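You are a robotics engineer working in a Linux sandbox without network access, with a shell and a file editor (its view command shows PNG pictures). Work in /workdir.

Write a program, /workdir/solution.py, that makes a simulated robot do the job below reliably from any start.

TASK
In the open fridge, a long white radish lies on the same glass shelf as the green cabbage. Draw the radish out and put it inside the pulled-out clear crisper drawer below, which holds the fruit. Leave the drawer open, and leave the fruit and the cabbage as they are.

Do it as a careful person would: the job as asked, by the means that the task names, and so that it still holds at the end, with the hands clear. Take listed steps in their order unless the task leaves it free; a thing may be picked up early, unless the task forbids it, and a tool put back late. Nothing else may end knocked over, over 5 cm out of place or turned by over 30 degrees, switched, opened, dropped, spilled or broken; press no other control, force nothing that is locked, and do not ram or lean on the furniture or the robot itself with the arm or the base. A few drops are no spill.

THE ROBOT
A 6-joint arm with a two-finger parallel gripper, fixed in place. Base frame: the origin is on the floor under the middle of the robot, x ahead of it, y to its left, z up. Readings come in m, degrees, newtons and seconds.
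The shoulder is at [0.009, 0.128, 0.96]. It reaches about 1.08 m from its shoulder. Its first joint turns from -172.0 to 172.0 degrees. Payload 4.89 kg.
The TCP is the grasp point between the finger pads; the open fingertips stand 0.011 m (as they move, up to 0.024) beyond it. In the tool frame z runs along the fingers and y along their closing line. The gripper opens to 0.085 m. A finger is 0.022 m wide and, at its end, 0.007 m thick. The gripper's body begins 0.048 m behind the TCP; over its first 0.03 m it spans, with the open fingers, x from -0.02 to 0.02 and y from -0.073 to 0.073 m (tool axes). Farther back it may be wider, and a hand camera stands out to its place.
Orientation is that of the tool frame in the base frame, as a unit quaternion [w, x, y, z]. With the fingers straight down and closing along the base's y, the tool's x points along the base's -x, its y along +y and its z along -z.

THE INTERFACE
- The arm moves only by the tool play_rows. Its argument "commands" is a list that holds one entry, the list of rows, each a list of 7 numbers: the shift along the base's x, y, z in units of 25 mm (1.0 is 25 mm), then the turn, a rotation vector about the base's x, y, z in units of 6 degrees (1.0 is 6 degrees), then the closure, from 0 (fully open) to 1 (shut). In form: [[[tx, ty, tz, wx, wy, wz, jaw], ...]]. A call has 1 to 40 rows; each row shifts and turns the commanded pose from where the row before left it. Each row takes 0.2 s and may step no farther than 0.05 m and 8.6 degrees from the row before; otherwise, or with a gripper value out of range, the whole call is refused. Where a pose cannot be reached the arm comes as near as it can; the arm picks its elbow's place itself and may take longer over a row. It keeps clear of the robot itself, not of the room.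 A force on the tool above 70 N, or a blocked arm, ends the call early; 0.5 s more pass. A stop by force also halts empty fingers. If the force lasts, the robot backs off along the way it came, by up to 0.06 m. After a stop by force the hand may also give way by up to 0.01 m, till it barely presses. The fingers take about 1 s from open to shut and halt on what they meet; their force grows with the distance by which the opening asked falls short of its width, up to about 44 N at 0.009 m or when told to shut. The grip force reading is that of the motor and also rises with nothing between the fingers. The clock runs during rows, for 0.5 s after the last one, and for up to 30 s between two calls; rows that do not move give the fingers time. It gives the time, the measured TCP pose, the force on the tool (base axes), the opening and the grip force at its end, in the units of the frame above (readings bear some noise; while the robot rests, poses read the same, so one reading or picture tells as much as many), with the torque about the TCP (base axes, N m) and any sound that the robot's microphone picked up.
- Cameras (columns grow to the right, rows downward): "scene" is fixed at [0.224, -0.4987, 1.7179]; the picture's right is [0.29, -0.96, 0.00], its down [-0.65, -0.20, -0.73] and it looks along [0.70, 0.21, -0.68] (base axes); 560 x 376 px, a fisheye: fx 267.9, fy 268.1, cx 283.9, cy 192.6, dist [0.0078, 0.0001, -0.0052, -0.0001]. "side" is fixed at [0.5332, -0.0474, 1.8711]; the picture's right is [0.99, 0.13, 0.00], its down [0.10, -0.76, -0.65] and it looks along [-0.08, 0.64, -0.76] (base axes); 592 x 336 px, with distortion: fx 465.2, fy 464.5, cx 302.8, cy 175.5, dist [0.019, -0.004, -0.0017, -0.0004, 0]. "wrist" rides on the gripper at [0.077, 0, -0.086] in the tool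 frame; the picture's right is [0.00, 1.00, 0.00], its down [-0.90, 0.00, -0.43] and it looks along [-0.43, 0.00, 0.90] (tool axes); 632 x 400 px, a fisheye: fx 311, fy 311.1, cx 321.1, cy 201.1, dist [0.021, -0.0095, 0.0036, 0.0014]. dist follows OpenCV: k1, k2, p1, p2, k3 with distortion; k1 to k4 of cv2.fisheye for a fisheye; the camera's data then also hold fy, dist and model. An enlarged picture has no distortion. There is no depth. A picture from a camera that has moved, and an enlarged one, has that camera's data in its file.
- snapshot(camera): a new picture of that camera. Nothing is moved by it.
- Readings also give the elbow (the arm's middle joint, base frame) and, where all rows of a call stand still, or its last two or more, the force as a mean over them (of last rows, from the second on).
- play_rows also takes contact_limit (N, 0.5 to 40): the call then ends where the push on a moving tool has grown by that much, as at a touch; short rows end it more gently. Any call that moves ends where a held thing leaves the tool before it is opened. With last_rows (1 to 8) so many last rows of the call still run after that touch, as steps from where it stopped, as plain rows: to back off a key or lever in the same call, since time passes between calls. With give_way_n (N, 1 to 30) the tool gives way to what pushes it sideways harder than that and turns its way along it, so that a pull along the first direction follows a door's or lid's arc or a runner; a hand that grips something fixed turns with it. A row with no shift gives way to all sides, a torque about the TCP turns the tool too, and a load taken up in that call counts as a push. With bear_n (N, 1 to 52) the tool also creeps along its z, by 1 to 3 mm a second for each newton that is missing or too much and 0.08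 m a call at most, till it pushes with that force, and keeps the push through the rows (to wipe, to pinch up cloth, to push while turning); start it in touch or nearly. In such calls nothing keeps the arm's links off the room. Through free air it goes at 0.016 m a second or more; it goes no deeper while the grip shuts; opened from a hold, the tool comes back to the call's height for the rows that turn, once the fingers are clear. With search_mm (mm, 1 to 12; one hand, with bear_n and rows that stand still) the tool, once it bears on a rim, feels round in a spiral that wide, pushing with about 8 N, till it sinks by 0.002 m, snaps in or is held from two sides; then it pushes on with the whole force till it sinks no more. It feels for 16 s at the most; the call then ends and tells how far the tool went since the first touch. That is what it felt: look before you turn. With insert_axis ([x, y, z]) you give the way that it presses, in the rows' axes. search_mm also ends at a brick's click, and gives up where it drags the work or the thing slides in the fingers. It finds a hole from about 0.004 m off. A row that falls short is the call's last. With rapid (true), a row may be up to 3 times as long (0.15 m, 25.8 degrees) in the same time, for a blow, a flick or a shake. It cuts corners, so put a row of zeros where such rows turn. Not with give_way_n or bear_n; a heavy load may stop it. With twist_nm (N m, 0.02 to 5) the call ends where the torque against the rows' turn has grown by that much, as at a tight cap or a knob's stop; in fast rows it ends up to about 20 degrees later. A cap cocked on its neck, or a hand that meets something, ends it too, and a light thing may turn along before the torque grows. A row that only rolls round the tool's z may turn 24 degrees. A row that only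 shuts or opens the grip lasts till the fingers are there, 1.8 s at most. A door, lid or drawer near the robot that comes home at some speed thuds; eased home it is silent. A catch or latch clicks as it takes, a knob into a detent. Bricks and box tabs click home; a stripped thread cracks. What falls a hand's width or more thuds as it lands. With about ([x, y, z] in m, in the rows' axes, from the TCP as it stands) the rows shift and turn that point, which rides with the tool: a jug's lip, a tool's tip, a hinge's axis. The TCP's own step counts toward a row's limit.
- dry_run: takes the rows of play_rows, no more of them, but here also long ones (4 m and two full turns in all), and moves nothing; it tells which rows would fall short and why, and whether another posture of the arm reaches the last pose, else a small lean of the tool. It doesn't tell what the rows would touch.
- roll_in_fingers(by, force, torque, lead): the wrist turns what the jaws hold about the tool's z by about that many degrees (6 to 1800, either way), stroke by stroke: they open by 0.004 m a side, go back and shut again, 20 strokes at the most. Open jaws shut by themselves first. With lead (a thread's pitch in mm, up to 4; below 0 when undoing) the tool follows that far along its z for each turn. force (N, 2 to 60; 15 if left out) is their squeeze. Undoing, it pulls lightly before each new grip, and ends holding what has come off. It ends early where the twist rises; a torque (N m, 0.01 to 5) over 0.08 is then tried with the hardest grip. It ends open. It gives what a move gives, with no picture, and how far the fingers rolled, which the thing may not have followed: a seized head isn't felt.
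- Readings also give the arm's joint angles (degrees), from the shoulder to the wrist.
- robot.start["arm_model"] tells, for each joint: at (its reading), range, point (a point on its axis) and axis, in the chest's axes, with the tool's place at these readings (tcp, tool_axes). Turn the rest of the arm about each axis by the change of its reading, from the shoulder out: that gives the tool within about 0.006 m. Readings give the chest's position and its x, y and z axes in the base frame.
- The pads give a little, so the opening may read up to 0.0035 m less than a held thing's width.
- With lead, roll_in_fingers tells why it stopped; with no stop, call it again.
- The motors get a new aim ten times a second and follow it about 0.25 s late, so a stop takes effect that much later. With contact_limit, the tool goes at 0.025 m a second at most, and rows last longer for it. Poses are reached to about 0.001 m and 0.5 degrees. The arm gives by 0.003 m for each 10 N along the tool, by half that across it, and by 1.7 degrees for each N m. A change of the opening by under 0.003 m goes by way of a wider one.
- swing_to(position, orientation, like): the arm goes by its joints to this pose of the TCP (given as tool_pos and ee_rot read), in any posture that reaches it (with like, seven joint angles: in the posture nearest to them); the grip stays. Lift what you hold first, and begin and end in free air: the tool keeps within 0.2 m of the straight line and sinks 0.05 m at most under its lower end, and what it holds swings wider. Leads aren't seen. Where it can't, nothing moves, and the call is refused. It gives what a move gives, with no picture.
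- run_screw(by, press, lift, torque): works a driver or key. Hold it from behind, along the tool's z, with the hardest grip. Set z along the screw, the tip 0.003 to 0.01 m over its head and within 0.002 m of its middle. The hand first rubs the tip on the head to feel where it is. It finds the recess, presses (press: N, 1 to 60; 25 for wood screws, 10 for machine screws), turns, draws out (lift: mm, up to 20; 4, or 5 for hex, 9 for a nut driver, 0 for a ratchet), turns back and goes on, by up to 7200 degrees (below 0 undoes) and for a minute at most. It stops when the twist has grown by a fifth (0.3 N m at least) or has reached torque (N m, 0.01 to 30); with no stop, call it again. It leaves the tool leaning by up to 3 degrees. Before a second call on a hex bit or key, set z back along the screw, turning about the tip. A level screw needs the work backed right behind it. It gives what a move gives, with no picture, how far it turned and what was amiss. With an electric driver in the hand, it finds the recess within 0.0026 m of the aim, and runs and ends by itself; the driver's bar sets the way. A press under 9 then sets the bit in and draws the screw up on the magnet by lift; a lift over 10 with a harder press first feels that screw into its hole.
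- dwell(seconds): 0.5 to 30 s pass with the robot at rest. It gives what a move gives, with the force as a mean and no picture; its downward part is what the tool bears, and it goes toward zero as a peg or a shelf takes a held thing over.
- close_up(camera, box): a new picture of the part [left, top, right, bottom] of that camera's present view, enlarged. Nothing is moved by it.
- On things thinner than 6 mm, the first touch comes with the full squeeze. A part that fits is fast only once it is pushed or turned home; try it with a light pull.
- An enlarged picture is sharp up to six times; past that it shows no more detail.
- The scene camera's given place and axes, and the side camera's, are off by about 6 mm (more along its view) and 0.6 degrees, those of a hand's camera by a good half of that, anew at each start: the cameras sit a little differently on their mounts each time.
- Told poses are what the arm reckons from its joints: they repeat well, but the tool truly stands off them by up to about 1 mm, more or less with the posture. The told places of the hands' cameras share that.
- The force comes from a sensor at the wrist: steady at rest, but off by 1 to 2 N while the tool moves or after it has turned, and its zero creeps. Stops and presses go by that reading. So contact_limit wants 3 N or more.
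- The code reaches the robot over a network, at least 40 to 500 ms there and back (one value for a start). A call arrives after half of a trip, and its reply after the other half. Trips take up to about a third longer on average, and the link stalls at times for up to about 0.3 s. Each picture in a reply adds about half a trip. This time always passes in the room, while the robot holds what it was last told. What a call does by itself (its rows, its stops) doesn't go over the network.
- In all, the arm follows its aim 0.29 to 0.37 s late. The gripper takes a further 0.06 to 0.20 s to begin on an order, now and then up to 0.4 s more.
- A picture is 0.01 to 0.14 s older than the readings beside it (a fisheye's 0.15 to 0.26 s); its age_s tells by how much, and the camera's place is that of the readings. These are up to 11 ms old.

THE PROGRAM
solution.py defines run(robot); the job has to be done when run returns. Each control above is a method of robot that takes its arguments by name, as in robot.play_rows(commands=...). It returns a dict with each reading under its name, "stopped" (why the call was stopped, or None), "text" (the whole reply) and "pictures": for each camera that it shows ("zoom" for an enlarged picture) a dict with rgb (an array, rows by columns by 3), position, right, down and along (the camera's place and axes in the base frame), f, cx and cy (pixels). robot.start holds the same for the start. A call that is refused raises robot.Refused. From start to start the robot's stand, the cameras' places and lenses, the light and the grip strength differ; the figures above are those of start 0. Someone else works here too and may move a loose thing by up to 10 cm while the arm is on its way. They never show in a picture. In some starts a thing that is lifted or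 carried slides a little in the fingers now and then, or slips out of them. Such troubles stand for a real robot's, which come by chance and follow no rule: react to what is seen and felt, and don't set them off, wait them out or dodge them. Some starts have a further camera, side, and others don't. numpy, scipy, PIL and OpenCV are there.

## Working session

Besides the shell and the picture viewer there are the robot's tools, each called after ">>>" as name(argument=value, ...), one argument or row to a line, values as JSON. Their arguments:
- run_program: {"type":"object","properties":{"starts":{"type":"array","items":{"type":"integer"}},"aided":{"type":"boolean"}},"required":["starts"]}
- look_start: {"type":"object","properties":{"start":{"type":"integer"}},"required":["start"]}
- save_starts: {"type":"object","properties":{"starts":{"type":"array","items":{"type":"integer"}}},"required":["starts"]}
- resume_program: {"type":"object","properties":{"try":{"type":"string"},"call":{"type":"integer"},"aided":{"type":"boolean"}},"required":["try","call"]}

Start 0 reads:
t: 0.0
tool_pos: [0.3031, 0.2425, 1.344]
ee_rot: [0.0, -0.001, 1.0, 0.0]
contact_force: [0.0, 0.0, 0.0]
ft_torque: [0.0, 0.0, 0.0]
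gripper_width: 0.0853
finger_force: 0.1
joint angles: [21.9, -15.2, 0.0, 71.8, 56.6, 90.0, 21.9]
elbow: [-0.0458, -0.035, 1.3701]
chest position: [0.0, -0.0001, 0.9602]
chest axes: [[1.0, 0.0004, 0.0], [-0.0004, 1.0, 0.0], [0.0, 0.0, 1.0]]
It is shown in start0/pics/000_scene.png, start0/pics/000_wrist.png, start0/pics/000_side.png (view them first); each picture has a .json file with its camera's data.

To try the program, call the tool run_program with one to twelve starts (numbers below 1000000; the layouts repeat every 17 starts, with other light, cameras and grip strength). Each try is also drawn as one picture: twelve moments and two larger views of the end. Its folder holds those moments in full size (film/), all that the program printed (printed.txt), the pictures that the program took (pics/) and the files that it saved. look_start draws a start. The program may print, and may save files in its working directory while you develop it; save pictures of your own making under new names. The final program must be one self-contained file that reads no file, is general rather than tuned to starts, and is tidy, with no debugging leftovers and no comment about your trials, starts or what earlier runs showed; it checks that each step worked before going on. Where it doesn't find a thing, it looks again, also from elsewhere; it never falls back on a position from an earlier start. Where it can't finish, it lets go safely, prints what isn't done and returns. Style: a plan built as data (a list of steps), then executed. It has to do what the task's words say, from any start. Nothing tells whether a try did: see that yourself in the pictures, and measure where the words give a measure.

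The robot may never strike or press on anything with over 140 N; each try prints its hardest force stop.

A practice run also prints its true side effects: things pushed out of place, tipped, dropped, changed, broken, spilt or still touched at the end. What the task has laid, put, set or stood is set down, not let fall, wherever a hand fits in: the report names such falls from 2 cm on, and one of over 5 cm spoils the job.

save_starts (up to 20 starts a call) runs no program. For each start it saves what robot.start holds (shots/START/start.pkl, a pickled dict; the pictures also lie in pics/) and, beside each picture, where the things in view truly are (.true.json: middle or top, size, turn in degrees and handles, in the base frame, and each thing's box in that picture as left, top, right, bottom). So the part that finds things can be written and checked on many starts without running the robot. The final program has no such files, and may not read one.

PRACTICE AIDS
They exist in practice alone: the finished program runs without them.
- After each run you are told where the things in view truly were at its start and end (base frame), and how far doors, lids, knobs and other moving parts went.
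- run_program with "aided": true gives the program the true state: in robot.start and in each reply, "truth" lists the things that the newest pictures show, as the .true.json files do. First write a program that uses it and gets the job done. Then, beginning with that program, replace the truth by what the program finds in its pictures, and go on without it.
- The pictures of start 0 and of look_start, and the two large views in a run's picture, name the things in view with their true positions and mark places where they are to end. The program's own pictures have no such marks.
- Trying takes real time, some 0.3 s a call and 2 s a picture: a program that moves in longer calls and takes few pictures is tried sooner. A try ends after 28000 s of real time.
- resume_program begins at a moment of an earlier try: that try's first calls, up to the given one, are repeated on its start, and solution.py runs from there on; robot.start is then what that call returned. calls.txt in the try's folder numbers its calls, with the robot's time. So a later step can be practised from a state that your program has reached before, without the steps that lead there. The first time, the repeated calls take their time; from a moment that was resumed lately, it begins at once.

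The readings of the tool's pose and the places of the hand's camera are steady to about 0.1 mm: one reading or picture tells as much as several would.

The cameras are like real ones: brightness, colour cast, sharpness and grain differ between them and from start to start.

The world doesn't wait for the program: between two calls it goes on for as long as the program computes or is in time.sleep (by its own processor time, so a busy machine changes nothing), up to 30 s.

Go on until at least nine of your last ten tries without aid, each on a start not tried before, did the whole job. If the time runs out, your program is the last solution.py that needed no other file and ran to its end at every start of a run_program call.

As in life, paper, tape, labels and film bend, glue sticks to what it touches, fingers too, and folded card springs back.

```bash
cd /workdir; ls -laR . | head -50; cat start0/pics/*.json; nproc; free -g; python3 -c "import cv2,scipy,numpy;print(cv2.__version__,scipy.__version__,numpy.__version__)"; pip list 2>/dev/null
```

```text
.:
total 16
drwxr-xr-x  4 agent agent 4096 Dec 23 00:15 .
drwxr-xr-x 22 root  root  4096 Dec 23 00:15 ..
drwxr-xr-x  2 agent agent 4096 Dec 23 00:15 pics
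drwxr-xr-x  3 agent agent 4096 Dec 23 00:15 start0

./pics:
total 8
drwxr-xr-x 2 agent agent 4096 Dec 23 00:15 .
drwxr-xr-x 4 agent agent 4096 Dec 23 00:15 ..

./start0:
total 12
drwxr-xr-x 3 agent agent 4096 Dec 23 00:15 .
drwxr-xr-x 4 agent agent 4096 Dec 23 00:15 ..
drwxr-xr-x 2 agent agent 4096 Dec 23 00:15 pics

./start0/pics:
total 940
drwxr-xr-x 2 agent agent   4096 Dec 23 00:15 .
drwxr-xr-x 3 agent agent   4096 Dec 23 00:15 ..
-rw-r--r-- 1 agent agent    273 Jan  1  1970 000_scene.json
-rw-r--r-- 1 agent agent 284024 Jan  1  1970 000_scene.png
-rw-r--r-- 1 agent agent    276 Jan  1  1970 000_side.json
-rw-r--r-- 1 agent agent 299242 Jan  1  1970 000_side.png
-rw-r--r-- 1 agent agent    267 Jan  1  1970 000_wrist.json
-rw-r--r-- 1 agent agent 350994 Jan  1  1970 000_wrist.png
{"position": [0.224, -0.4987, 1.7179], "right": [0.2921, -0.9564, 0.0], "down": [-0.6542, -0.1998, -0.7295], "along": [0.6977, 0.213, -0.684], "f": 267.9, "cx": 283.9, "cy": 192.6, "fy": 268.1, "dist": [0.0078, 0.0001, -0.0052, -0.0001], "model": "fisheye", "age_s": 0.233}{"position": [0.5332, -0.0474, 1.8711], "right": [0.9917, 0.1288, 0.0], "down": [0.0981, -0.7556, -0.6477], "along": [-0.0834, 0.6423, -0.7619], "f": 465.2, "cx": 302.8, "cy": 175.5, "fy": 464.5, "dist": [0.019, -0.004, -0.0017, -0.0004, 0], "model": "radial", "age_s": 0.015}{"position": [0.227, 0.2423, 1.4294], "right": [-0.0014, 1.0, 0.0009], "down": [0.9027, 0.001, 0.4304], "along": [0.4303, 0.0014, -0.9027], "f": 311.0, "cx": 321.1, "cy": 201.1, "fy": 311.1, "dist": [0.021, -0.0095, 0.0036, 0.0014], "model": "fisheye", "age_s": 0.19}2
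               total        used        free      shared  buff/cache   available
Mem:               3           0           3           0           0           3
Swap:              0           0           0
4.12.0 1.16.1 2.3.5
```

View /workdir/start0/pics/000_scene.png

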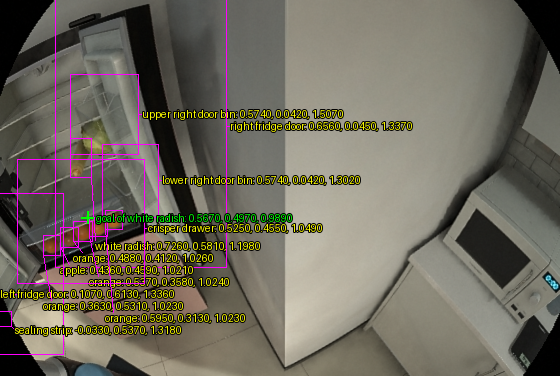

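View /workdir/start0/pics/000_wrist.png

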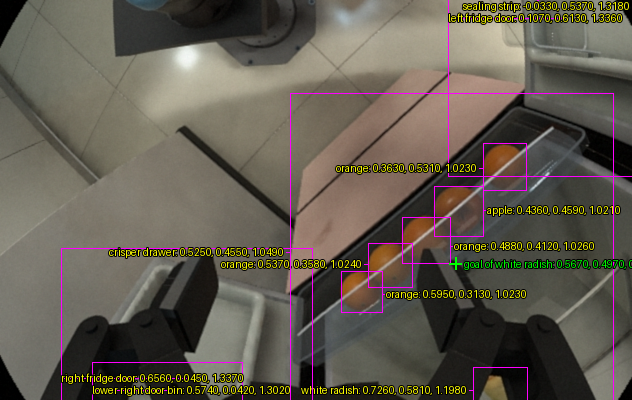

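View /workdir/start0/pics/000_side.png

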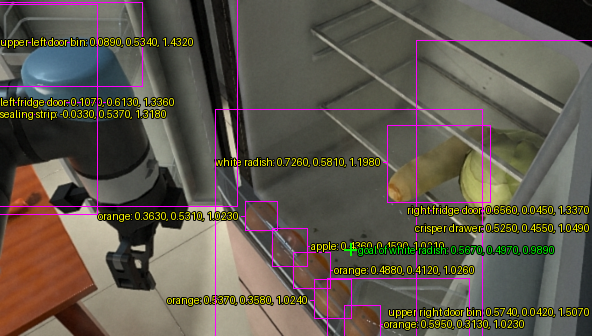

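>>> save_starts(
  starts=[0,1,2,3,4,5,6,7,8,9,10,11,12,13,14,15,16,17,18,19],
)

```text
shots/0: start.pkl, pics/000_scene.true.json, pics/000_wrist.true.json, pics/000_side.true.json
shots/1: start.pkl, pics/000_scene.true.json, pics/000_wrist.true.json, pics/000_side.true.json
shots/2: start.pkl, pics/000_scene.true.json, pics/000_wrist.true.json, pics/000_side.true.json
shots/3: start.pkl, pics/000_scene.true.json, pics/000_wrist.true.json, pics/000_side.true.json
shots/4: start.pkl, pics/000_scene.true.json, pics/000_wrist.true.json, pics/000_side.true.json
shots/5: start.pkl, pics/000_scene.true.json, pics/000_wrist.true.json, pics/000_side.true.json
shots/6: start.pkl, pics/000_scene.true.json, pics/000_wrist.true.json, pics/000_side.true.json
shots/7: start.pkl, pics/000_scene.true.json, pics/000_wrist.true.json, pics/000_side.true.json
shots/8: start.pkl, pics/000_scene.true.json, pics/000_wrist.true.json, pics/000_side.true.json
shots/9: start.pkl, pics/000_scene.true.json, pics/000_wrist.true.json, pics/000_side.true.json
shots/10: start.pkl, pics/000_scene.true.json, pics/000_wrist.true.json, pics/000_side.true.json
shots/11: start.pkl, pics/000_scene.true.json, pics/000_wrist.true.json, pics/000_side.true.json
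shots/12: start.pkl, pics/000_scene.true.json, pics/000_wrist.true.json, pics/000_side.true.json
shots/13: start.pkl, pics/000_scene.true.json, pics/000_wrist.true.json, pics/000_side.true.json
shots/14: start.pkl, pics/000_scene.true.json, pics/000_wrist.true.json, pics/000_side.true.json
shots/15: start.pkl, pics/000_scene.true.json, pics/000_wrist.true.json, pics/000_side.true.json
shots/16: start.pkl, pics/000_scene.true.json, pics/000_wrist.true.json, pics/000_side.true.json
shots/17: start.pkl, pics/000_scene.true.json, pics/000_wrist.true.json, pics/000_side.true.json
shots/18: start.pkl, pics/000_scene.true.json, pics/000_wrist.true.json, pics/000_side.true.json
shots/19: start.pkl, pics/000_scene.true.json, pics/000_wrist.true.json, pics/000_side.true.json
```

```bash
cd /workdir; ls shots/0 shots/0/pics; for c in scene wrist side; do cat shots/0/pics/000_$c.true.json; echo; done; python3 -c "
import pickle
d=pickle.load(open('shots/0/start.pkl','rb'))
for k,v in d.items():
    if k=='pictures':
        for c,p in v.items(): print(c,{a:(b if a!='rgb' else b.shape) for a,b in p.items()})
    else: print(k,repr(v))
"
```

```text
shots/0:
pics
start.pkl

shots/0/pics:
000_scene.json
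000_scene.png
000_scene.true.json
000_side.json
000_side.png
000_side.true.json
000_wrist.json
000_wrist.png
000_wrist.true.json
{"time_s": 0.0, "things": [{"name": "white radish", "centre": [0.726, 0.581, 1.198], "size": [0.268, 0.079, 0.074], "yaw": -138.0, "tilt": 0, "foot_top_z": [1.161, 1.235], "box": [70, 138, 91, 177]}, {"name": "crisper", "top": [0.567, 0.497, 0.989], "size": [0.45, 0.296], "yaw": -45.0}, {"name": "lower right door bin", "centre": [0.574, 0.042, 1.302], "size": [0.19, 0.098, 0.104], "yaw": 72.0, "tilt": 1, "foot_top_z": [1.249, 1.354], "box": [102, 144, 158, 217]}, {"name": "upper right door bin", "centre": [0.574, 0.042, 1.507], "size": [0.19, 0.098, 0.104], "yaw": 72.0, "tilt": 1, "foot_top_z": [1.454, 1.559], "box": [70, 74, 138, 154]}, {"name": "upper left door bin", "centre": [0.089, 0.534, 1.432], "size": [0.19, 0.098, 0.104], "yaw": -173.0, "tilt": 1, "foot_top_z": [1.379, 1.484]}, {"name": "right fridge door", "centre": [0.656, 0.045, 1.337], "handles": [[0.654, -0.048, 0.955]], "moves": "turns", "axis": [0.0, 0.0, 1.0], "pivot": [0.711, 0.187, 0.98], "now": 117.0, "shut_open": [0.0, 125.0], "box": [55, -10, 226, 267]}, {"name": "orange", "centre": [0.488, 0.412, 1.026], "size": [0.076, 0.076, 0.073], "yaw": 27.0, "tilt": 0, "foot_top_z": [0.989, 1.063], "box": [73, 221, 92, 241]}, {"name": "apple", "centre": [0.436, 0.459, 1.021], "size": [0.078, 0.076, 0.068], "yaw": -25.0, "tilt": 8, "foot_top_z": [0.981, 1.06], "box": [60, 227, 78, 247]}, {"name": "orange", "centre": [0.537, 0.358, 1.024], "size": [0.072, 0.072, 0.069], "yaw": 95.0, "tilt": 0, "foot_top_z": [0.989, 1.059], "box": [89, 217, 107, 236]}, {"name": "left fridge door", "centre": [0.107, 0.613, 1.336], "handles": [[0.016, 0.629, 0.955]], "moves": "turns", "axis": [0.0, 0.0,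 -1.0], "pivot": [0.257, 0.641, 0.98], "now": 128.0, "shut_open": [0.0, 130.0], "box": [-20, 193, 63, 354]}, {"name": "crisper drawer", "centre": [0.525, 0.455, 1.049], "handles": [[0.436, 0.366, 1.122]], "moves": "slides", "axis": [-0.71, -0.71, 0.0], "now": 0.25, "shut_open": [0.0, 0.25], "box": [17, 159, 144, 283]}, {"name": "orange", "centre": [0.363, 0.531, 1.023], "size": [0.07, 0.07, 0.067], "yaw": -45.0, "tilt": 0, "foot_top_z": [0.989, 1.057], "box": [43, 235, 60, 255]}, {"name": "orange", "centre": [0.595, 0.313, 1.023], "size": [0.07, 0.07, 0.067], "yaw": 165.0, "tilt": 0, "foot_top_z": [0.989, 1.057], "box": [105, 210, 122, 229]}, {"name": "sealing strip", "centre": [-0.033, 0.537, 1.318], "moves": "turns", "axis": [0.0, 0.0, 1.0], "pivot": [-0.035, 0.554, 0.98], "now": 90.0, "shut_open": [0.0, 90.0], "box": [-4, 311, 11, 326]}]}
{"time_s": 0.0, "things": [{"name": "white radish", "centre": [0.726, 0.581, 1.198], "size": [0.268, 0.079, 0.074], "yaw": -138.0, "tilt": 0, "foot_top_z": [1.161, 1.235], "box": [473, 367, 527, 431]}, {"name": "crisper", "top": [0.567, 0.497, 0.989], "size": [0.45, 0.296], "yaw": -45.0}, {"name": "lower right door bin", "centre": [0.574, 0.042, 1.302], "size": [0.19, 0.098, 0.104], "yaw": 72.0, "tilt": 1, "foot_top_z": [1.249, 1.354], "box": [92, 362, 242, 470]}, {"name": "upper right door bin", "centre": [0.574, 0.042, 1.507], "size": [0.19, 0.098, 0.104], "yaw": 72.0, "tilt": 1, "foot_top_z": [1.454, 1.559]}, {"name": "upper left door bin", "centre": [0.089, 0.534, 1.432], "size": [0.19, 0.098, 0.104], "yaw": -173.0, "tilt": 1, "foot_top_z": [1.379, 1.484]}, {"name": "right fridge door", "centre": [0.656, 0.045, 1.337], "handles": [[0.654, -0.048, 0.955]], "moves": "turns", "axis": [0.0, 0.0, 1.0], "pivot": [0.711, 0.187, 0.98], "now":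 117.0, "shut_open": [0.0, 125.0], "box": [61, 248, 312, 514]}, {"name": "orange", "centre": [0.488, 0.412, 1.026], "size": [0.076, 0.076, 0.073], "yaw": 27.0, "tilt": 0, "foot_top_z": [0.989, 1.063], "box": [402, 217, 450, 263]}, {"name": "apple", "centre": [0.436, 0.459, 1.021], "size": [0.078, 0.076, 0.068], "yaw": -25.0, "tilt": 8, "foot_top_z": [0.981, 1.06], "box": [434, 186, 483, 236]}, {"name": "orange", "centre": [0.537, 0.358, 1.024], "size": [0.072, 0.072, 0.069], "yaw": 95.0, "tilt": 0, "foot_top_z": [0.989, 1.059], "box": [368, 243, 412, 287]}, {"name": "left fridge door", "centre": [0.107, 0.613, 1.336], "handles": [[0.016, 0.629, 0.955]], "moves": "turns", "axis": [0.0, 0.0, -1.0], "pivot": [0.257, 0.641, 0.98], "now": 128.0, "shut_open": [0.0, 130.0], "box": [448, -145, 681, 176]}, {"name": "crisper drawer", "centre": [0.525, 0.455, 1.049], "handles": [[0.436, 0.366, 1.122]], "moves": "slides", "axis": [-0.71, -0.71, 0.0], "now": 0.25, "shut_open": [0.0, 0.25], "box": [290, 93, 613, 409]}, {"name": "orange", "centre": [0.363, 0.531, 1.023], "size": [0.07, 0.07, 0.067], "yaw": -45.0, "tilt": 0, "foot_top_z": [0.989, 1.057], "box": [483, 143, 526, 190]}, {"name": "orange", "centre": [0.595, 0.313, 1.023], "size": [0.07, 0.07, 0.067], "yaw": 165.0, "tilt": 0, "foot_top_z": [0.989, 1.057], "box": [341, 271, 382, 312]}, {"name": "sealing strip", "centre": [-0.033, 0.537, 1.318], "moves": "turns", "axis": [0.0, 0.0, 1.0], "pivot": [-0.035, 0.554, 0.98], "now": 90.0, "shut_open": [0.0, 90.0], "box": [466, -141, 610, -28]}]}
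{"time_s": 0.0, "things": [{"name": "white radish", "centre": [0.726, 0.581, 1.198], "size": [0.268, 0.079, 0.074], "yaw": -138.0, "tilt": 0, "foot_top_z": [1.161, 1.235], "box": [387, 125, 490, 202]}, {"name": "crisper", "top": [0.567, 0.497, 0.989], "size": [0.45, 0.296], "yaw": -45.0}, {"name": "lower right door bin", "centre": [0.574, 0.042, 1.302], "size": [0.19, 0.098, 0.104], "yaw": 72.0, "tilt": 1, "foot_top_z": [1.249, 1.354]}, {"name": "upper right door bin", "centre": [0.574, 0.042, 1.507], "size": [0.19, 0.098, 0.104], "yaw": 72.0, "tilt": 1, "foot_top_z": [1.454, 1.559], "box": [327, 278, 469, 352]}, {"name": "upper left door bin", "centre": [0.089, 0.534, 1.432], "size": [0.19, 0.098, 0.104], "yaw": -173.0, "tilt": 1, "foot_top_z": [1.379, 1.484], "box": [-1, 2, 142, 86]}, {"name": "right fridge door", "centre": [0.656, 0.045, 1.337], "handles": [[0.654, -0.048, 0.955]], "moves": "turns", "axis": [0.0, 0.0, 1.0], "pivot": [0.711, 0.187, 0.98], "now": 117.0, "shut_open": [0.0, 125.0], "box": [416, 40, 617, 352]}, {"name": "orange", "centre": [0.488, 0.412, 1.026], "size": [0.076, 0.076, 0.073], "yaw": 27.0, "tilt": 0, "foot_top_z": [0.989, 1.063], "box": [293, 252, 330, 288]}, {"name": "apple", "centre": [0.436, 0.459, 1.021], "size": [0.078, 0.076, 0.068], "yaw": -25.0, "tilt": 8, "foot_top_z": [0.981, 1.06], "box": [272, 228, 307, 266]}, {"name": "orange", "centre": [0.537, 0.358, 1.024], "size": [0.072, 0.072, 0.069], "yaw": 95.0, "tilt": 0, "foot_top_z": [0.989, 1.059], "box": [314, 279, 351, 318]}, {"name": "left fridge door", "centre": [0.107, 0.613, 1.336], "handles": [[0.016, 0.629, 0.955]], "moves": "turns", "axis": [0.0, 0.0, -1.0], "pivot": [0.257, 0.641, 0.98], "now": 128.0, "shut_open": [0.0, 130.0], "box": [-12, -3, 237, 206]}, {"name": "crisper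 drawer", "centre": [0.525, 0.455, 1.049], "handles": [[0.436, 0.366, 1.122]], "moves": "slides", "axis": [-0.71, -0.71, 0.0], "now": 0.25, "shut_open": [0.0, 0.25], "box": [215, 109, 482, 352]}, {"name": "orange", "centre": [0.363, 0.531, 1.023], "size": [0.07, 0.07, 0.067], "yaw": -45.0, "tilt": 0, "foot_top_z": [0.989, 1.057], "box": [245, 201, 277, 230]}, {"name": "orange", "centre": [0.595, 0.313, 1.023], "size": [0.07, 0.07, 0.067], "yaw": 165.0, "tilt": 0, "foot_top_z": [0.989, 1.057], "box": [344, 305, 380, 345]}, {"name": "sealing strip", "centre": [-0.033, 0.537, 1.318], "moves": "turns", "axis": [0.0, 0.0, 1.0], "pivot": [-0.035, 0.554, 0.98], "now": 90.0, "shut_open": [0.0, 90.0], "box": [-12, 4, 97, 214]}]}
stopped None
text 't: 0.0\ntool_pos: [0.3031, 0.2425, 1.344]\nee_rot: [0.0, -0.001, 1.0, 0.0]\ncontact_force: [0.0, 0.0, 0.0]\nft_torque: [0.0, 0.0, 0.0]\ngripper_width: 0.0853\nfinger_force: 0.1\njoint angles: [21.9, -15.2, 0.0, 71.8, 56.6, 90.0, 21.9]\nelbow: [-0.0458, -0.035, 1.3701]\nchest position: [0.0, -0.0001, 0.9602]\nchest axes: [[1.0, 0.0004, 0.0], [-0.0004, 1.0, 0.0], [0.0, 0.0, 1.0]]'
t 0.0
tool_pos [0.3031, 0.2425, 1.344]
ee_rot [0.0, -0.001, 1.0, 0.0]
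contact_force [0.0, 0.0, 0.0]
ft_torque [0.0, 0.0, 0.0]
gripper_width 0.0853
finger_force 0.1
joint angles [21.9, -15.2, 0.0, 71.8, 56.6, 90.0, 21.9]
elbow [-0.0458, -0.035, 1.3701]
chest position [0.0, -0.0001, 0.9602]
chest axes [[1.0, 0.0004, 0.0], [-0.0004, 1.0, 0.0], [0.0, 0.0, 1.0]]
scene {'position': array([ 0.224 , -0.4987,  1.7179]), 'right': array([ 0.2921, -0.9564,  0.    ]), 'down': array([-0.6542, -0.1998, -0.7295]), 'along': array([ 0.6977,  0.213 , -0.684 ]), 'f': 267.9, 'cx': 283.9, 'cy': 192.6, 'fy': 268.1, 'dist': array([ 0.0078,  0.0001, -0.0052, -0.0001]), 'model': 'fisheye', 'age_s': 0.233, 'rgb': (376, 560, 3)}
wrist {'position': array([0.227 , 0.2423, 1.4294]), 'right': array([-1.4e-03,  1.0e+00,  9.0e-04]), 'down': array([0.9027, 0.001 , 0.4304]), 'along': array([ 0.4303,  0.0014, -0.9027]), 'f': 311.0, 'cx': 321.1, 'cy': 201.1, 'fy': 311.1, 'dist': array([ 0.021 , -0.0095,  0.0036,  0.0014]), 'model': 'fisheye', 'age_s': 0.19, 'rgb': (400, 632, 3)}
side {'position': array([ 0.5332, -0.0474,  1.8711]), 'right': array([0.9917, 0.1288, 0.    ]), 'down': array([ 0.0981, -0.7556, -0.6477]), 'along': array([-0.0834,  0.6423, -0.7619]), 'f': 465.2, 'cx': 302.8, 'cy': 175.5, 'fy': 464.5, 'dist': array([ 0.019 , -0.004 , -0.0017, -0.0004,  0.    ]), 'model': 'radial', 'age_s': 0.015, 'rgb': (336, 592, 3)}
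arm_model {'at': [21.9, -15.19, 0.0, 71.79, 56.63, 89.99, 21.85], 'range': [[-170.0, 170.0], [-95.0, 112.0], [0.0, 0.0], [2.0, 164.0], [-66.0, 273.0], [-170.0, 170.0], [-175.0, 175.0]], 'point': [[0.06, 0.0, 0.0], [0.0085, 0.128, 0.0], [0.0085, 0.128, 0.0], [-0.0459, -0.035, 0.4102], [0.2577, 0.087, 0.626], [0.2103, 0.2049, 0.626], [0.3032, 0.2422, 0.526]], 'axis': [[0.0, 0.0, 1.0], [-0.373, 0.9278, 0.0], [0.0, 0.0, 0.0], [-0.373, 0.9278, 0.0], [0.373, -0.9278, 0.0], [-0.9278, -0.373, -0.0006], [0.0005, 0.0004, -1.0]], 'slides': [False, False, False, False, False, False, False], 'tcp': [0.3032, 0.2422, 0.384], 'tool_axes': [[-1.0, -0.0008, -0.0005], [-0.0008, 1.0, 0.0004], [0.0005, 0.0004, -1.0]]}
```

```bash
cd /workdir; cat > summ.py <<'E'
import pickle,json,sys,glob,numpy as np
def truth(s):
    T={}
    for f in glob.glob(f'shots/{s}/pics/*.true.json'):
        for t in json.load(open(f))['things']:
            T[(t['name'],tuple(t.get('centre',t.get('top'))))]=t
    return list(T.values())
if __name__=='__main__':
  for s in map(int,sys.argv[1:]):
    d=pickle.load(open(f'shots/{s}/start.pkl','rb'))
    T=truth(s)
    print('==',s,d['tool_pos'],d['ee_rot'],d['joint angles'],d['chest position'],d['chest axes'][0],[ (c,p['model'],p['rgb'].shape[:2],p['f'],p['position'].round(2).tolist()) for c,p in d['pictures'].items()])
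    dr=[t for t in T if t['name']=='crisper drawer'][0]; cr=[t for t in T if t['name']=='crisper'][0]
    a=np.radians(cr['yaw']); 
    v=-np.array(dr['axis']);v/=np.linalg.norm(v);u=np.array([v[1],-v[0],0])
    o=np.array(dr['handles'][0]);o0=o.copy();o[2]=0
    print('  handle',o0,'v',v.round(2),'crisper yaw',cr['yaw'], 'now',dr['now'])
    for t in sorted(T,key=lambda t:t['name']):
        c=np.array(t.get('centre',t.get('top')))-o
        if 'bin' in t['name'] and s>0 or 'strip' in t['name'] and s>0: continue
        print('    ',t['name'],np.round([c@u,c@v,c[2]],3),t.get('size',''),round(t['yaw']-np.degrees(np.arctan2(v[1],v[0])))%360 if 'yaw' in t else '',t.get('now',''),t.get('foot_top_z',''), np.round([(np.array(t['pivot'])-o)@u,(np.array(t['pivot'])-o)@v],3) if 'pivot' in t else '')
E
python3 summ.py $(seq 0 19)
```

```text
== 0 [0.3031, 0.2425, 1.344] [0.0, -0.001, 1.0, 0.0] [21.9, -15.2, 0.0, 71.8, 56.6, 90.0, 21.9] [0.0, -0.0001, 0.9602] [1.0, 0.0004, 0.0] [('scene', 'fisheye', (376, 560), 267.9, [0.22, -0.5, 1.72]), ('wrist', 'fisheye', (400, 632), 311.0, [0.23, 0.24, 1.43]), ('side', 'radial', (336, 592), 465.2, [0.53, -0.05, 1.87])]
  handle [0.436 0.366 1.122] v [ 0.71  0.71 -0.  ] crisper yaw -45.0 now 0.25
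     apple [-0.066  0.066  1.021] [0.078, 0.076, 0.068] 290  [0.981, 1.06] 
     crisper [-0.     0.185  0.989] [0.45, 0.296] 270   
     crisper drawer [0.    0.126 1.049]   0.25  
     left fridge door [-0.407 -0.058  1.336]   128.0  [-0.321  0.068]
     lower right door bin [ 0.327 -0.132  1.302] [0.19, 0.098, 0.104] 27  [1.249, 1.354] 
     orange [0.004 0.069 1.026] [0.076, 0.076, 0.073] 342  [0.989, 1.063] 
     orange [0.077 0.066 1.024] [0.072, 0.072, 0.069] 50  [0.989, 1.059] 
     orange [-0.168  0.065  1.023] [0.07, 0.07, 0.067] 270  [0.989, 1.057] 
     orange [0.15  0.075 1.023] [0.07, 0.07, 0.067] 120  [0.989, 1.057] 
     right fridge door [ 0.383 -0.071  1.337]   117.0  [0.321 0.068]
     sealing strip [-0.453 -0.211  1.318]   90.0  [-0.466 -0.2  ]
     upper left door bin [-0.364 -0.127  1.432] [0.19, 0.098, 0.104] 142  [1.379, 1.484] 
     upper right door bin [ 0.327 -0.132  1.507] [0.19, 0.098, 0.104] 27  [1.454, 1.559] 
     white radish [0.053 0.357 1.198] [0.268, 0.079, 0.074] 177  [1.161, 1.235] 
== 1 [0.3321, 0.1998, 1.3972] [0.0, 0.003, 1.0, -0.001] [13.0, -11.0, 0.0, 59.1, 48.0, 90.1, 13.3] [0.0001, -0.0001, 0.9599] [1.0, 0.0, 0.0] [('scene', 'fisheye', (376, 560), 267.9, [0.22, 0.5, 1.88]), ('wrist', 'fisheye', (400, 632), 311.0, [0.26, 0.2, 1.48]), ('side', 'radial', (336, 592), 465.2, [0.3, 0.24, 1.99])]
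  handle [0.401 0.33  1.122] v [ 0.71  0.71 -0.  ] crisper yaw -45.0 now 0.25
     apple [-0.067  0.066  1.021] [0.078, 0.076, 0.068] 290  [0.981, 1.06] 
     crisper [-0.     0.185  0.989] [0.45, 0.296] 270   
     crisper drawer [0.    0.126 1.049]   0.25  
     orange [0.076 0.066 1.024] [0.072, 0.072, 0.069] 50  [0.989, 1.059] 
     orange [0.004 0.069 1.026] [0.076, 0.076, 0.073] 342  [0.989, 1.063] 
     orange [0.149 0.074 1.023] [0.07, 0.07, 0.067] 120  [0.989, 1.057] 
     right fridge door [ 0.383 -0.071  1.337]   117.0  [0.321 0.068]
     white radish [0.052 0.358 1.198] [0.268, 0.079, 0.074] 177  [1.161, 1.235] 
== 2 [0.2138, 0.3239, 1.3442] [0.0, 0.0, 1.0, 0.001] [42.6, -13.2, 0.0, 70.5, 57.3, 90.0, 42.7] [-0.0001, -0.0001, 0.9599] [1.0, 0.0004, 0.0] [('scene', 'fisheye', (376, 560), 267.9, [0.05, 0.5, 1.88]), ('wrist', 'fisheye', (400, 632), 311.0, [0.14, 0.32, 1.43]), ('side', 'radial', (336, 592), 465.2, [0.48, -0.01, 1.87])]
  handle [0.295 0.366 1.122] v [ 0.71  0.71 -0.  ] crisper yaw -45.0 now 0.25
     apple [-0.066  0.065  1.021] [0.078, 0.076, 0.068] 290  [0.981, 1.06] 
     crisper [-0.001  0.185  0.989] [0.45, 0.296] 270   
     crisper drawer [0.    0.126 1.049]   0.25  
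     leaf scrap [0.039 0.161 0.982] [0.019, 0.019, 0.004] 270  [0.98, 0.984] 
     left fridge door [-0.407 -0.058  1.336]   128.0  [-0.321  0.068]
     orange [0.004 0.069 1.026] [0.076, 0.076, 0.073] 342  [0.989, 1.063] 
     orange [0.076 0.065 1.024] [0.072, 0.072, 0.069] 50  [0.989, 1.059] 
     orange [-0.169  0.064  1.023] [0.07, 0.07, 0.067] 270  [0.989, 1.057] 
     orange [0.149 0.074 1.023] [0.07, 0.07, 0.067] 120  [0.989, 1.057] 
     right fridge door [ 0.383 -0.071  1.337]   117.0  [0.321 0.068]
     white radish [0.053 0.357 1.198] [0.268, 0.079, 0.074] 177  [1.161, 1.235] 
== 3 [0.1808, 0.3436, 1.3439] [0.0, 0.001, 1.0, 0.001] [49.0, -12.5, 0.0, 70.0, 57.5, 89.9, 49.1] [-0.0001, 0.0001, 0.96] [1.0, 0.0004, 0.0] [('scene', 'fisheye', (376, 560), 267.9, [-0.02, -0.1, 1.52]), ('wrist', 'fisheye', (400, 632), 311.0, [0.1, 0.34, 1.43]), ('side', 'radial', (336, 592), 465.2, [0.46, -0.01, 1.89])]
  handle [0.33  0.33  1.122] v [ 0.71  0.71 -0.  ] crisper yaw -45.0 now 0.25
     apple [-0.066  0.066  1.021] [0.078, 0.076, 0.068] 290  [0.981, 1.06] 
     crisper [-0.     0.185  0.989] [0.45, 0.296] 270   
     crisper drawer [0.    0.126 1.049]   0.25  
     left fridge door [-0.408 -0.057  1.336]   128.0  [-0.321  0.068]
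     orange [-0.169  0.066  1.023] [0.07, 0.07, 0.067] 270  [0.989, 1.057] 
     orange [0.004 0.069 1.026] [0.076, 0.076, 0.073] 342  [0.989, 1.063] 
     orange [0.076 0.066 1.024] [0.072, 0.072, 0.069] 50  [0.989, 1.059] 
     white radish [0.052 0.358 1.198] [0.268, 0.079, 0.074] 177  [1.161, 1.235] 
== 4 [0.168, 0.3499, 1.3435] [0.0, -0.001, 1.0, 0.0] [51.3, -12.2, 0.0, 69.8, 57.5, 90.0, 51.3] [-0.0001, 0.0001, 0.9601] [1.0, 0.0004, 0.0] [('scene', 'fisheye', (376, 560), 267.9, [-0.02, -0.1, 1.56]), ('wrist', 'fisheye', (400, 632), 311.0, [0.09, 0.35, 1.43]), ('side', 'radial', (336, 592), 465.2, [0.5, -0.05, 1.85])]
  handle [0.365 0.366 1.122] v [ 0.71  0.71 -0.  ] crisper yaw -45.0 now 0.25
     apple [-0.066  0.066  1.021] [0.078, 0.076, 0.068] 290  [0.981, 1.06] 
     crisper [-0.     0.185  0.989] [0.45, 0.296] 270   
     crisper drawer [1.000e-03 1.270e-01 1.049e+00]   0.25  
     left fridge door [-0.407 -0.058  1.336]   128.0  [-0.321  0.068]
     orange [-0.168  0.065  1.023] [0.07, 0.07, 0.067] 270  [0.989, 1.057] 
     orange [0.004 0.069 1.026] [0.076, 0.076, 0.073] 342  [0.989, 1.063] 
     orange [0.077 0.066 1.024] [0.072, 0.072, 0.069] 50  [0.989, 1.059] 
     white radish [0.054 0.358 1.198] [0.268, 0.079, 0.074] 177  [1.161, 1.235] 
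== 5 [0.2788, 0.3746, 1.2297] [-0.001, 0.0, 1.0, 0.001] [41.7, -9.3, 0.0, 85.7, 76.4, 89.9, 41.7] [0.0002, -0.0001, 0.96] [1.0, 0.0, 0.0] [('scene', 'fisheye', (376, 560), 267.9, [-0.02, -0.12, 1.5]), ('wrist', 'fisheye', (400, 632), 311.0, [0.2, 0.37, 1.32]), ('side', 'radial', (336, 592), 465.2, [-0.18, 0.47, 1.81])]
  handle [0.26  0.33  1.122] v [ 0.71  0.71 -0.  ] crisper yaw -45.0 now 0.25
     apple [-0.067  0.066  1.021] [0.078, 0.076, 0.068] 290  [0.981, 1.06] 
     cabbage [0.168 0.38  1.245] [0.172, 0.172, 0.169] 270  [1.161, 1.329] 
     crisper [-0.001  0.185  0.989] [0.45, 0.296] 270   
     crisper drawer [0.    0.126 1.049]   0.25  
     glass shelf [-1.000e-03  4.520e-01  1.159e+00] [0.513, 0.311, 0.004] 270  [1.157, 1.161] 
     glass shelf [-0.     0.438  1.367] [0.513, 0.339, 0.004] 270  [1.365, 1.369] 
     leaf crumb [-0.008  0.231  0.982] [0.013, 0.015, 0.004] 270  [0.98, 0.984] 
     leaf scrap [0.039 0.161 0.982] [0.019, 0.019, 0.004] 270  [0.98, 0.984] 
     leaf scrap [-0.089  0.154  0.982] [0.015, 0.014, 0.004] 270  [0.98, 0.984] 
     leaf scrap [0.082 0.206 0.982] [0.036, 0.029, 0.004] 270  [0.98, 0.984] 
     orange [0.004 0.069 1.026] [0.076, 0.076, 0.073] 342  [0.989, 1.063] 
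     orange [0.076 0.066 1.024] [0.072, 0.072, 0.069] 50  [0.989, 1.059] 
     orange [-0.169  0.064  1.023] [0.07, 0.07, 0.067] 270  [0.989, 1.057] 
     orange [0.149 0.074 1.023] [0.07, 0.07, 0.067] 120  [0.989, 1.057] 
     white radish [0.052 0.358 1.198] [0.268, 0.079, 0.074] 177  [1.161, 1.235] 
== 6 [0.3867, 0.0256, 1.382] [0.002, 0.0, 1.0, 0.0] [-19.7, -13.9, 0.0, 64.1, 50.3, 90.0, -19.7] [0.0, 0.0, 0.9599] [1.0, 0.0004, 0.0] [('scene', 'fisheye', (376, 560), 267.9, [0.06, 0.5, 1.88]), ('wrist', 'fisheye', (400, 632), 311.0, [0.31, 0.03, 1.47]), ('side', 'radial', (336, 592), 465.2, [-0.15, 0.49, 1.85])]Traceback (most recent call last):
  File "/workdir/summ.py", line 13, in <module>
    dr=[t for t in T if t['name']=='crisper drawer'][0]; cr=[t for t in T if t['name']=='crisper'][0]
       ~~~~~~~~~~~~~~~~~~~~~~~~~~~~~~~~~~~~~~~~~~~~~^^^
IndexError: list index out of range
```

```bash
cd /workdir; cat > summ.py <<'E'
import pickle,json,sys,glob,numpy as np
def truth(s):
    T={}
    for f in glob.glob(f'shots/{s}/pics/*.true.json'):
        for t in json.load(open(f))['things']:
            T[(t['name'],tuple(t.get('centre',t.get('top'))))]=t
    return list(T.values())
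if __name__=='__main__':
  for s in map(int,sys.argv[1:]):
    d=pickle.load(open(f'shots/{s}/start.pkl','rb'))
    T=truth(s)
    print('==',s,d['tool_pos'],d['joint angles'],[ (c,p['position'].round(2).tolist()) for c,p in d['pictures'].items()])
    for t in sorted(T,key=lambda t:t['name']):
        if t['name'] in('white radish','crisper','cabbage') or 'door' in t['name'] and 'bin' not in t['name']: print('     ',t['name'],t.get('centre',t.get('top')),t.get('size'),t.get('yaw'),t.get('now'))
    print('     ',sorted(set(t['name'] for t in T)))
E
python3 summ.py $(seq 0 19)
cat > mont.py <<'E'
import cv2,sys,numpy as np
def mont(fs,out,cols=4,w=480):
    ims=[]
    for f in fs:
        im=cv2.imread(f) if isinstance(f,str) else f
        if im is None: im=np.zeros((300,480,3),np.uint8)
        im=cv2.resize(im,(w,int(w*0.64)),interpolation=cv2.INTER_AREA)
        if isinstance(f,str): cv2.putText(im,f[-40:],(3,14),0,0.45,(0,255,255),1)
        ims.append(im)
    while len(ims)%cols: ims.append(ims[0]*0)
    cv2.imwrite(out,np.vstack([np.hstack(ims[i:i+cols]) for i in range(0,len(ims),cols)]))
if __name__=='__main__': mont(sys.argv[4:],sys.argv[1],int(sys.argv[2]),int(sys.argv[3]))
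E
for c in scene wrist side; do python3 mont.py m_$c.png 4 480 $(for i in $(seq 0 19); do echo shots/$i/pics/000_$c.png; done); done
```

```text
== 0 [0.3031, 0.2425, 1.344] [21.9, -15.2, 0.0, 71.8, 56.6, 90.0, 21.9] [('scene', [0.22, -0.5, 1.72]), ('wrist', [0.23, 0.24, 1.43]), ('side', [0.53, -0.05, 1.87])]
      crisper [0.567, 0.497, 0.989] [0.45, 0.296] -45.0 None
      left fridge door [0.107, 0.613, 1.336] None None 128.0
      right fridge door [0.656, 0.045, 1.337] None None 117.0
      white radish [0.726, 0.581, 1.198] [0.268, 0.079, 0.074] -138.0 None
      ['apple', 'crisper', 'crisper drawer', 'left fridge door', 'lower right door bin', 'orange', 'right fridge door', 'sealing strip', 'upper left door bin', 'upper right door bin', 'white radish']
== 1 [0.3321, 0.1998, 1.3972] [13.0, -11.0, 0.0, 59.1, 48.0, 90.1, 13.3] [('scene', [0.22, 0.5, 1.88]), ('wrist', [0.26, 0.2, 1.48]), ('side', [0.3, 0.24, 1.99])]
      crisper [0.532, 0.461, 0.989] [0.45, 0.296] -45.0 None
      right fridge door [0.621, 0.009, 1.337] None None 117.0
      white radish [0.691, 0.546, 1.198] [0.268, 0.079, 0.074] -138.0 None
      ['apple', 'crisper', 'crisper drawer', 'lower right door bin', 'orange', 'right fridge door', 'upper left door bin', 'upper right door bin', 'white radish']
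== 2 [0.2138, 0.3239, 1.3442] [42.6, -13.2, 0.0, 70.5, 57.3, 90.0, 42.7] [('scene', [0.05, 0.5, 1.88]), ('wrist', [0.14, 0.32, 1.43]), ('side', [0.48, -0.01, 1.87])]
      crisper [0.425, 0.497, 0.989] [0.45, 0.296] -45.0 None
      left fridge door [-0.034, 0.613, 1.336] None None 128.0
      right fridge door [0.515, 0.045, 1.337] None None 117.0
      white radish [0.585, 0.581, 1.198] [0.268, 0.079, 0.074] -138.0 None
      ['apple', 'crisper', 'crisper drawer', 'leaf scrap', 'left fridge door', 'lower left door bin', 'lower right door bin', 'orange', 'right fridge door', 'sealing strip', 'upper left door bin', 'upper right door bin', 'white radish']
== 3 [0.1808, 0.3436, 1.3439] [49.0, -12.5, 0.0, 70.0, 57.5, 89.9, 49.1] [('scene', [-0.02, -0.1, 1.52]), ('wrist', [0.1, 0.34, 1.43]), ('side', [0.46, -0.01, 1.89])]
      crisper [0.461, 0.461, 0.989] [0.45, 0.296] -45.0 None
      left fridge door [0.001, 0.578, 1.336] None None 128.0
      white radish [0.62, 0.546, 1.198] [0.268, 0.079, 0.074] -138.0 None
      ['apple', 'crisper', 'crisper drawer', 'left fridge door', 'lower left door bin', 'orange', 'sealing strip', 'upper left door bin', 'white radish']
== 4 [0.168, 0.3499, 1.3435] [51.3, -12.2, 0.0, 69.8, 57.5, 90.0, 51.3] [('scene', [-0.02, -0.1, 1.56]), ('wrist', [0.09, 0.35, 1.43]), ('side', [0.5, -0.05, 1.85])]
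      crisper [0.496, 0.497, 0.989] [0.45, 0.296] -45.0 None
      left fridge door [0.036, 0.613, 1.336] None None 128.0
      white radish [0.656, 0.581, 1.198] [0.268, 0.079, 0.074] -138.0 None
      ['apple', 'crisper', 'crisper drawer', 'left fridge door', 'lower left door bin', 'orange', 'sealing strip', 'upper left door bin', 'white radish']
== 5 [0.2788, 0.3746, 1.2297] [41.7, -9.3, 0.0, 85.7, 76.4, 89.9, 41.7] [('scene', [-0.02, -0.12, 1.5]), ('wrist', [0.2, 0.37, 1.32]), ('side', [-0.18, 0.47, 1.81])]
      cabbage [0.648, 0.48, 1.245] [0.172, 0.172, 0.169] -45.0 None
      crisper [0.39, 0.461, 0.989] [0.45, 0.296] -45.0 None
      white radish [0.55, 0.546, 1.198] [0.268, 0.079, 0.074] -138.0 None
      ['apple', 'cabbage', 'crisper', 'crisper drawer', 'glass shelf', 'leaf crumb', 'leaf scrap', 'lower right door bin', 'orange', 'white radish']
== 6 [0.3867, 0.0256, 1.382] [-19.7, -13.9, 0.0, 64.1, 50.3, 90.0, -19.7] [('scene', [0.06, 0.5, 1.88]), ('wrist', [0.31, 0.03, 1.47]), ('side', [-0.15, 0.49, 1.85])]
      crisper [0.567, 0.497, 0.989] [0.45, 0.296] -45.0 None
      right fridge door [0.656, 0.045, 1.337] None None 117.0
      white radish [0.726, 0.581, 1.198] [0.268, 0.079, 0.074] -138.0 None
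      ['crisper', 'lower right door bin', 'right fridge door', 'upper right door bin', 'white radish']
== 7 [0.0781, 0.3798, 1.459] [66.6, 3.4, 0.0, 32.7, 36.1, 90.0, 66.6] [('scene', [0.05, -0.5, 1.72]), ('wrist', [0.0, 0.38, 1.54]), ('side', [0.51, -0.11, 1.96])]
      crisper [0.532, 0.461, 0.989] [0.45, 0.296] -45.0 None
      left fridge door [0.072, 0.578, 1.336] None None 128.0
      white radish [0.691, 0.546, 1.198] [0.268, 0.079, 0.074] -138.0 None
      ['crisper', 'left fridge door', 'lower left door bin', 'sealing strip', 'upper left door bin', 'white radish']
== 8 [0.0968, 0.3761, 1.3449] [63.6, -10.8, 0.0, 68.5, 58.0, 90.0, 63.6] [('scene', [0.4, 0.5, 1.88]), ('wrist', [0.02, 0.38, 1.43]), ('side', [-0.53, 0.48, 1.91])]
      crisper [0.425, 0.497, 0.989] [0.45, 0.296] -45.0 None
      left fridge door [-0.034, 0.613, 1.336] None None 128.0
      white radish [0.585, 0.581, 1.198] [0.268, 0.079, 0.074] -138.0 None
      ['apple', 'crisper', 'crisper drawer', 'left fridge door', 'lower left door bin', 'orange', 'sealing strip', 'upper left door bin', 'white radish']
== 9 [0.372, 0.2182, 1.2293] [14.4, -16.6, 0.0, 91.2, 74.6, 90.0, 14.4] [('scene', [0.05, -0.65, 1.72]), ('wrist', [0.3, 0.22, 1.31]), ('side', [-0.33, 0.51, 2.09])]
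      cabbage [0.719, 0.48, 1.245] [0.172, 0.172, 0.169] -45.0 None
      crisper [0.461, 0.461, 0.989] [0.45, 0.296] -45.0 None
      right fridge door [0.55, 0.009, 1.337] None None 117.0
      white radish [0.62, 0.546, 1.198] [0.268, 0.079, 0.074] -138.0 None
      ['apple', 'cabbage', 'crisper', 'crisper drawer', 'leaf crumb', 'leaf scrap', 'lower right door bin', 'orange', 'right fridge door', 'upper right door bin', 'white radish']
== 10 [0.3596, 0.1455, 1.3437] [2.1, -16.5, 0.0, 72.7, 56.2, 90.0, 2.1] [('scene', [0.22, 0.5, 1.88]), ('wrist', [0.28, 0.15, 1.43]), ('side', [-0.29, 0.56, 2.11])]
      crisper [0.496, 0.497, 0.989] [0.45, 0.296] -45.0 None
      right fridge door [0.585, 0.045, 1.337] None None 117.0
      white radish [0.656, 0.581, 1.198] [0.268, 0.079, 0.074] -138.0 None
      ['crisper', 'crisper drawer', 'lower right door bin', 'orange', 'right fridge door', 'upper right door bin', 'white radish']
== 11 [0.2795, 0.3749, 1.2289] [41.7, -9.2, 0.0, 85.7, 76.4, 90.0, 41.6] [('scene', [-0.04, -0.09, 1.53]), ('wrist', [0.2, 0.38, 1.31]), ('side', [0.46, -0.03, 1.88])]
      cabbage [0.648, 0.48, 1.245] [0.172, 0.172, 0.169] -45.0 None
      crisper [0.39, 0.461, 0.989] [0.45, 0.296] -45.0 None
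      left fridge door [-0.069, 0.578, 1.336] None None 128.0
      white radish [0.55, 0.546, 1.198] [0.268, 0.079, 0.074] -138.0 None
      ['apple', 'cabbage', 'crisper', 'crisper drawer', 'glass shelf', 'leaf crumb', 'leaf scrap', 'left fridge door', 'lower right door bin', 'orange', 'white radish']
== 12 [0.1482, 0.3587, 1.3829] [54.9, -8.4, 0.0, 59.8, 51.4, 90.0, 54.9] [('scene', [-0.04, -0.08, 1.53]), ('wrist', [0.07, 0.36, 1.47]), ('side', [-0.1, 0.47, 1.86])]
      crisper [0.425, 0.497, 0.989] [0.45, 0.296] -45.0 None
      left fridge door [-0.034, 0.613, 1.336] None None 128.0
      white radish [0.585, 0.581, 1.198] [0.268, 0.079, 0.074] -138.0 None
      ['apple', 'crisper', 'crisper drawer', 'left fridge door', 'lower left door bin', 'lower right door bin', 'orange', 'sealing strip', 'upper left door bin', 'upper right door bin', 'white radish']
== 13 [0.1329, 0.3646, 1.3437] [57.5, -11.5, 0.0, 69.3, 57.7, 90.0, 57.5] [('scene', [-0.03, -0.09, 1.54]), ('wrist', [0.06, 0.36, 1.43]), ('side', [0.34, 0.28, 2.02])]
      crisper [0.461, 0.461, 0.989] [0.45, 0.296] -45.0 None
      left fridge door [0.001, 0.578, 1.336] None None 128.0
      white radish [0.62, 0.546, 1.198] [0.268, 0.079, 0.074] -138.0 None
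      ['apple', 'crisper', 'crisper drawer', 'left fridge door', 'lower left door bin', 'orange', 'sealing strip', 'upper left door bin', 'white radish']
== 14 [0.3934, 0.1814, 1.3436] [7.8, -10.5, 0.0, 68.5, 58.0, 90.0, 7.8] [('scene', [0.05, 0.65, 1.88]), ('wrist', [0.32, 0.18, 1.43]), ('side', [-0.01, 0.52, 1.87])]
      crisper [0.496, 0.497, 0.989] [0.45, 0.296] -45.0 None
      right fridge door [0.585, 0.045, 1.337] None None 117.0
      white radish [0.656, 0.581, 1.198] [0.268, 0.079, 0.074] -138.0 None
      ['apple', 'crisper', 'crisper drawer', 'lower right door bin', 'orange', 'right fridge door', 'upper right door bin', 'white radish']
== 15 [0.2786, 0.3743, 1.229] [41.7, -9.3, 0.0, 85.7, 76.4, 90.0, 41.8] [('scene', [-0.02, -0.11, 1.52]), ('wrist', [0.2, 0.38, 1.31]), ('side', [-0.16, 0.47, 1.83])]
      cabbage [0.648, 0.48, 1.245] [0.172, 0.172, 0.169] -45.0 None
      crisper [0.39, 0.461, 0.989] [0.45, 0.296] -45.0 None
      white radish [0.55, 0.546, 1.198] [0.268, 0.079, 0.074] -138.0 None
      ['apple', 'cabbage', 'crisper', 'crisper drawer', 'glass shelf', 'leaf crumb', 'leaf scrap', 'lower right door bin', 'orange', 'white radish']
== 16 [0.0786, 0.3801, 1.3891] [66.6, -6.4, 0.0, 57.0, 50.7, 90.0, 66.6] [('scene', [0.05, -0.5, 1.72]), ('wrist', [0.0, 0.38, 1.47]), ('side', [-0.14, 0.47, 1.85])]
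      crisper [0.39, 0.461, 0.989] [0.45, 0.296] -45.0 None
      left fridge door [-0.07, 0.578, 1.336] None None 128.0
      white radish [0.549, 0.546, 1.198] [0.268, 0.079, 0.074] -138.0 None
      ['apple', 'crisper', 'crisper drawer', 'left fridge door', 'lower left door bin', 'orange', 'sealing strip', 'upper left door bin', 'white radish']
== 17 [0.2666, 0.2822, 1.3437] [31.3, -14.4, 0.0, 71.3, 56.9, 90.0, 31.2] [('scene', [0.05, 0.5, 1.88]), ('wrist', [0.19, 0.28, 1.43]), ('side', [-0.2, 0.58, 2.14])]
      crisper [0.567, 0.497, 0.989] [0.45, 0.296] -45.0 None
      left fridge door [0.107, 0.613, 1.336] None None 128.0
      white radish [0.726, 0.581, 1.198] [0.268, 0.079, 0.074] -138.0 None
      ['apple', 'crisper', 'crisper drawer', 'left fridge door', 'lower left door bin', 'lower right door bin', 'orange', 'sealing strip', 'upper left door bin', 'upper right door bin', 'white radish']
== 18 [0.1801, 0.393, 1.3441] [53.8, -6.3, 0.0, 65.0, 58.6, 89.8, 54.0] [('scene', [-0.04, -0.08, 1.55]), ('wrist', [0.1, 0.39, 1.43]), ('side', [0.53, 0.14, 1.99])]
      crisper [0.532, 0.461, 0.989] [0.45, 0.296] -45.0 None
      left fridge door [0.072, 0.578, 1.336] None None 128.0
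      white radish [0.691, 0.546, 1.198] [0.268, 0.079, 0.074] -138.0 None
      ['apple', 'crisper', 'crisper drawer', 'left fridge door', 'lower left door bin', 'orange', 'sealing strip', 'upper left door bin', 'white radish']
== 19 [0.2483, 0.2982, 1.3438] [35.3, -14.0, 0.0, 71.0, 57.0, 90.0, 35.3] [('scene', [0.05, 0.5, 1.88]), ('wrist', [0.17, 0.3, 1.43]), ('side', [0.33, 0.34, 2.03])]
      crisper [0.425, 0.497, 0.989] [0.45, 0.296] -45.0 None
      left fridge door [-0.034, 0.613, 1.336] None None 128.0
      right fridge door [0.515, 0.045, 1.337] None None 117.0
      white radish [0.585, 0.581, 1.198] [0.268, 0.079, 0.074] -138.0 None
      ['apple', 'crisper', 'crisper drawer', 'leaf scrap', 'left fridge door', 'lower right door bin', 'orange', 'right fridge door', 'upper left door bin', 'upper right door bin', 'white radish']
```

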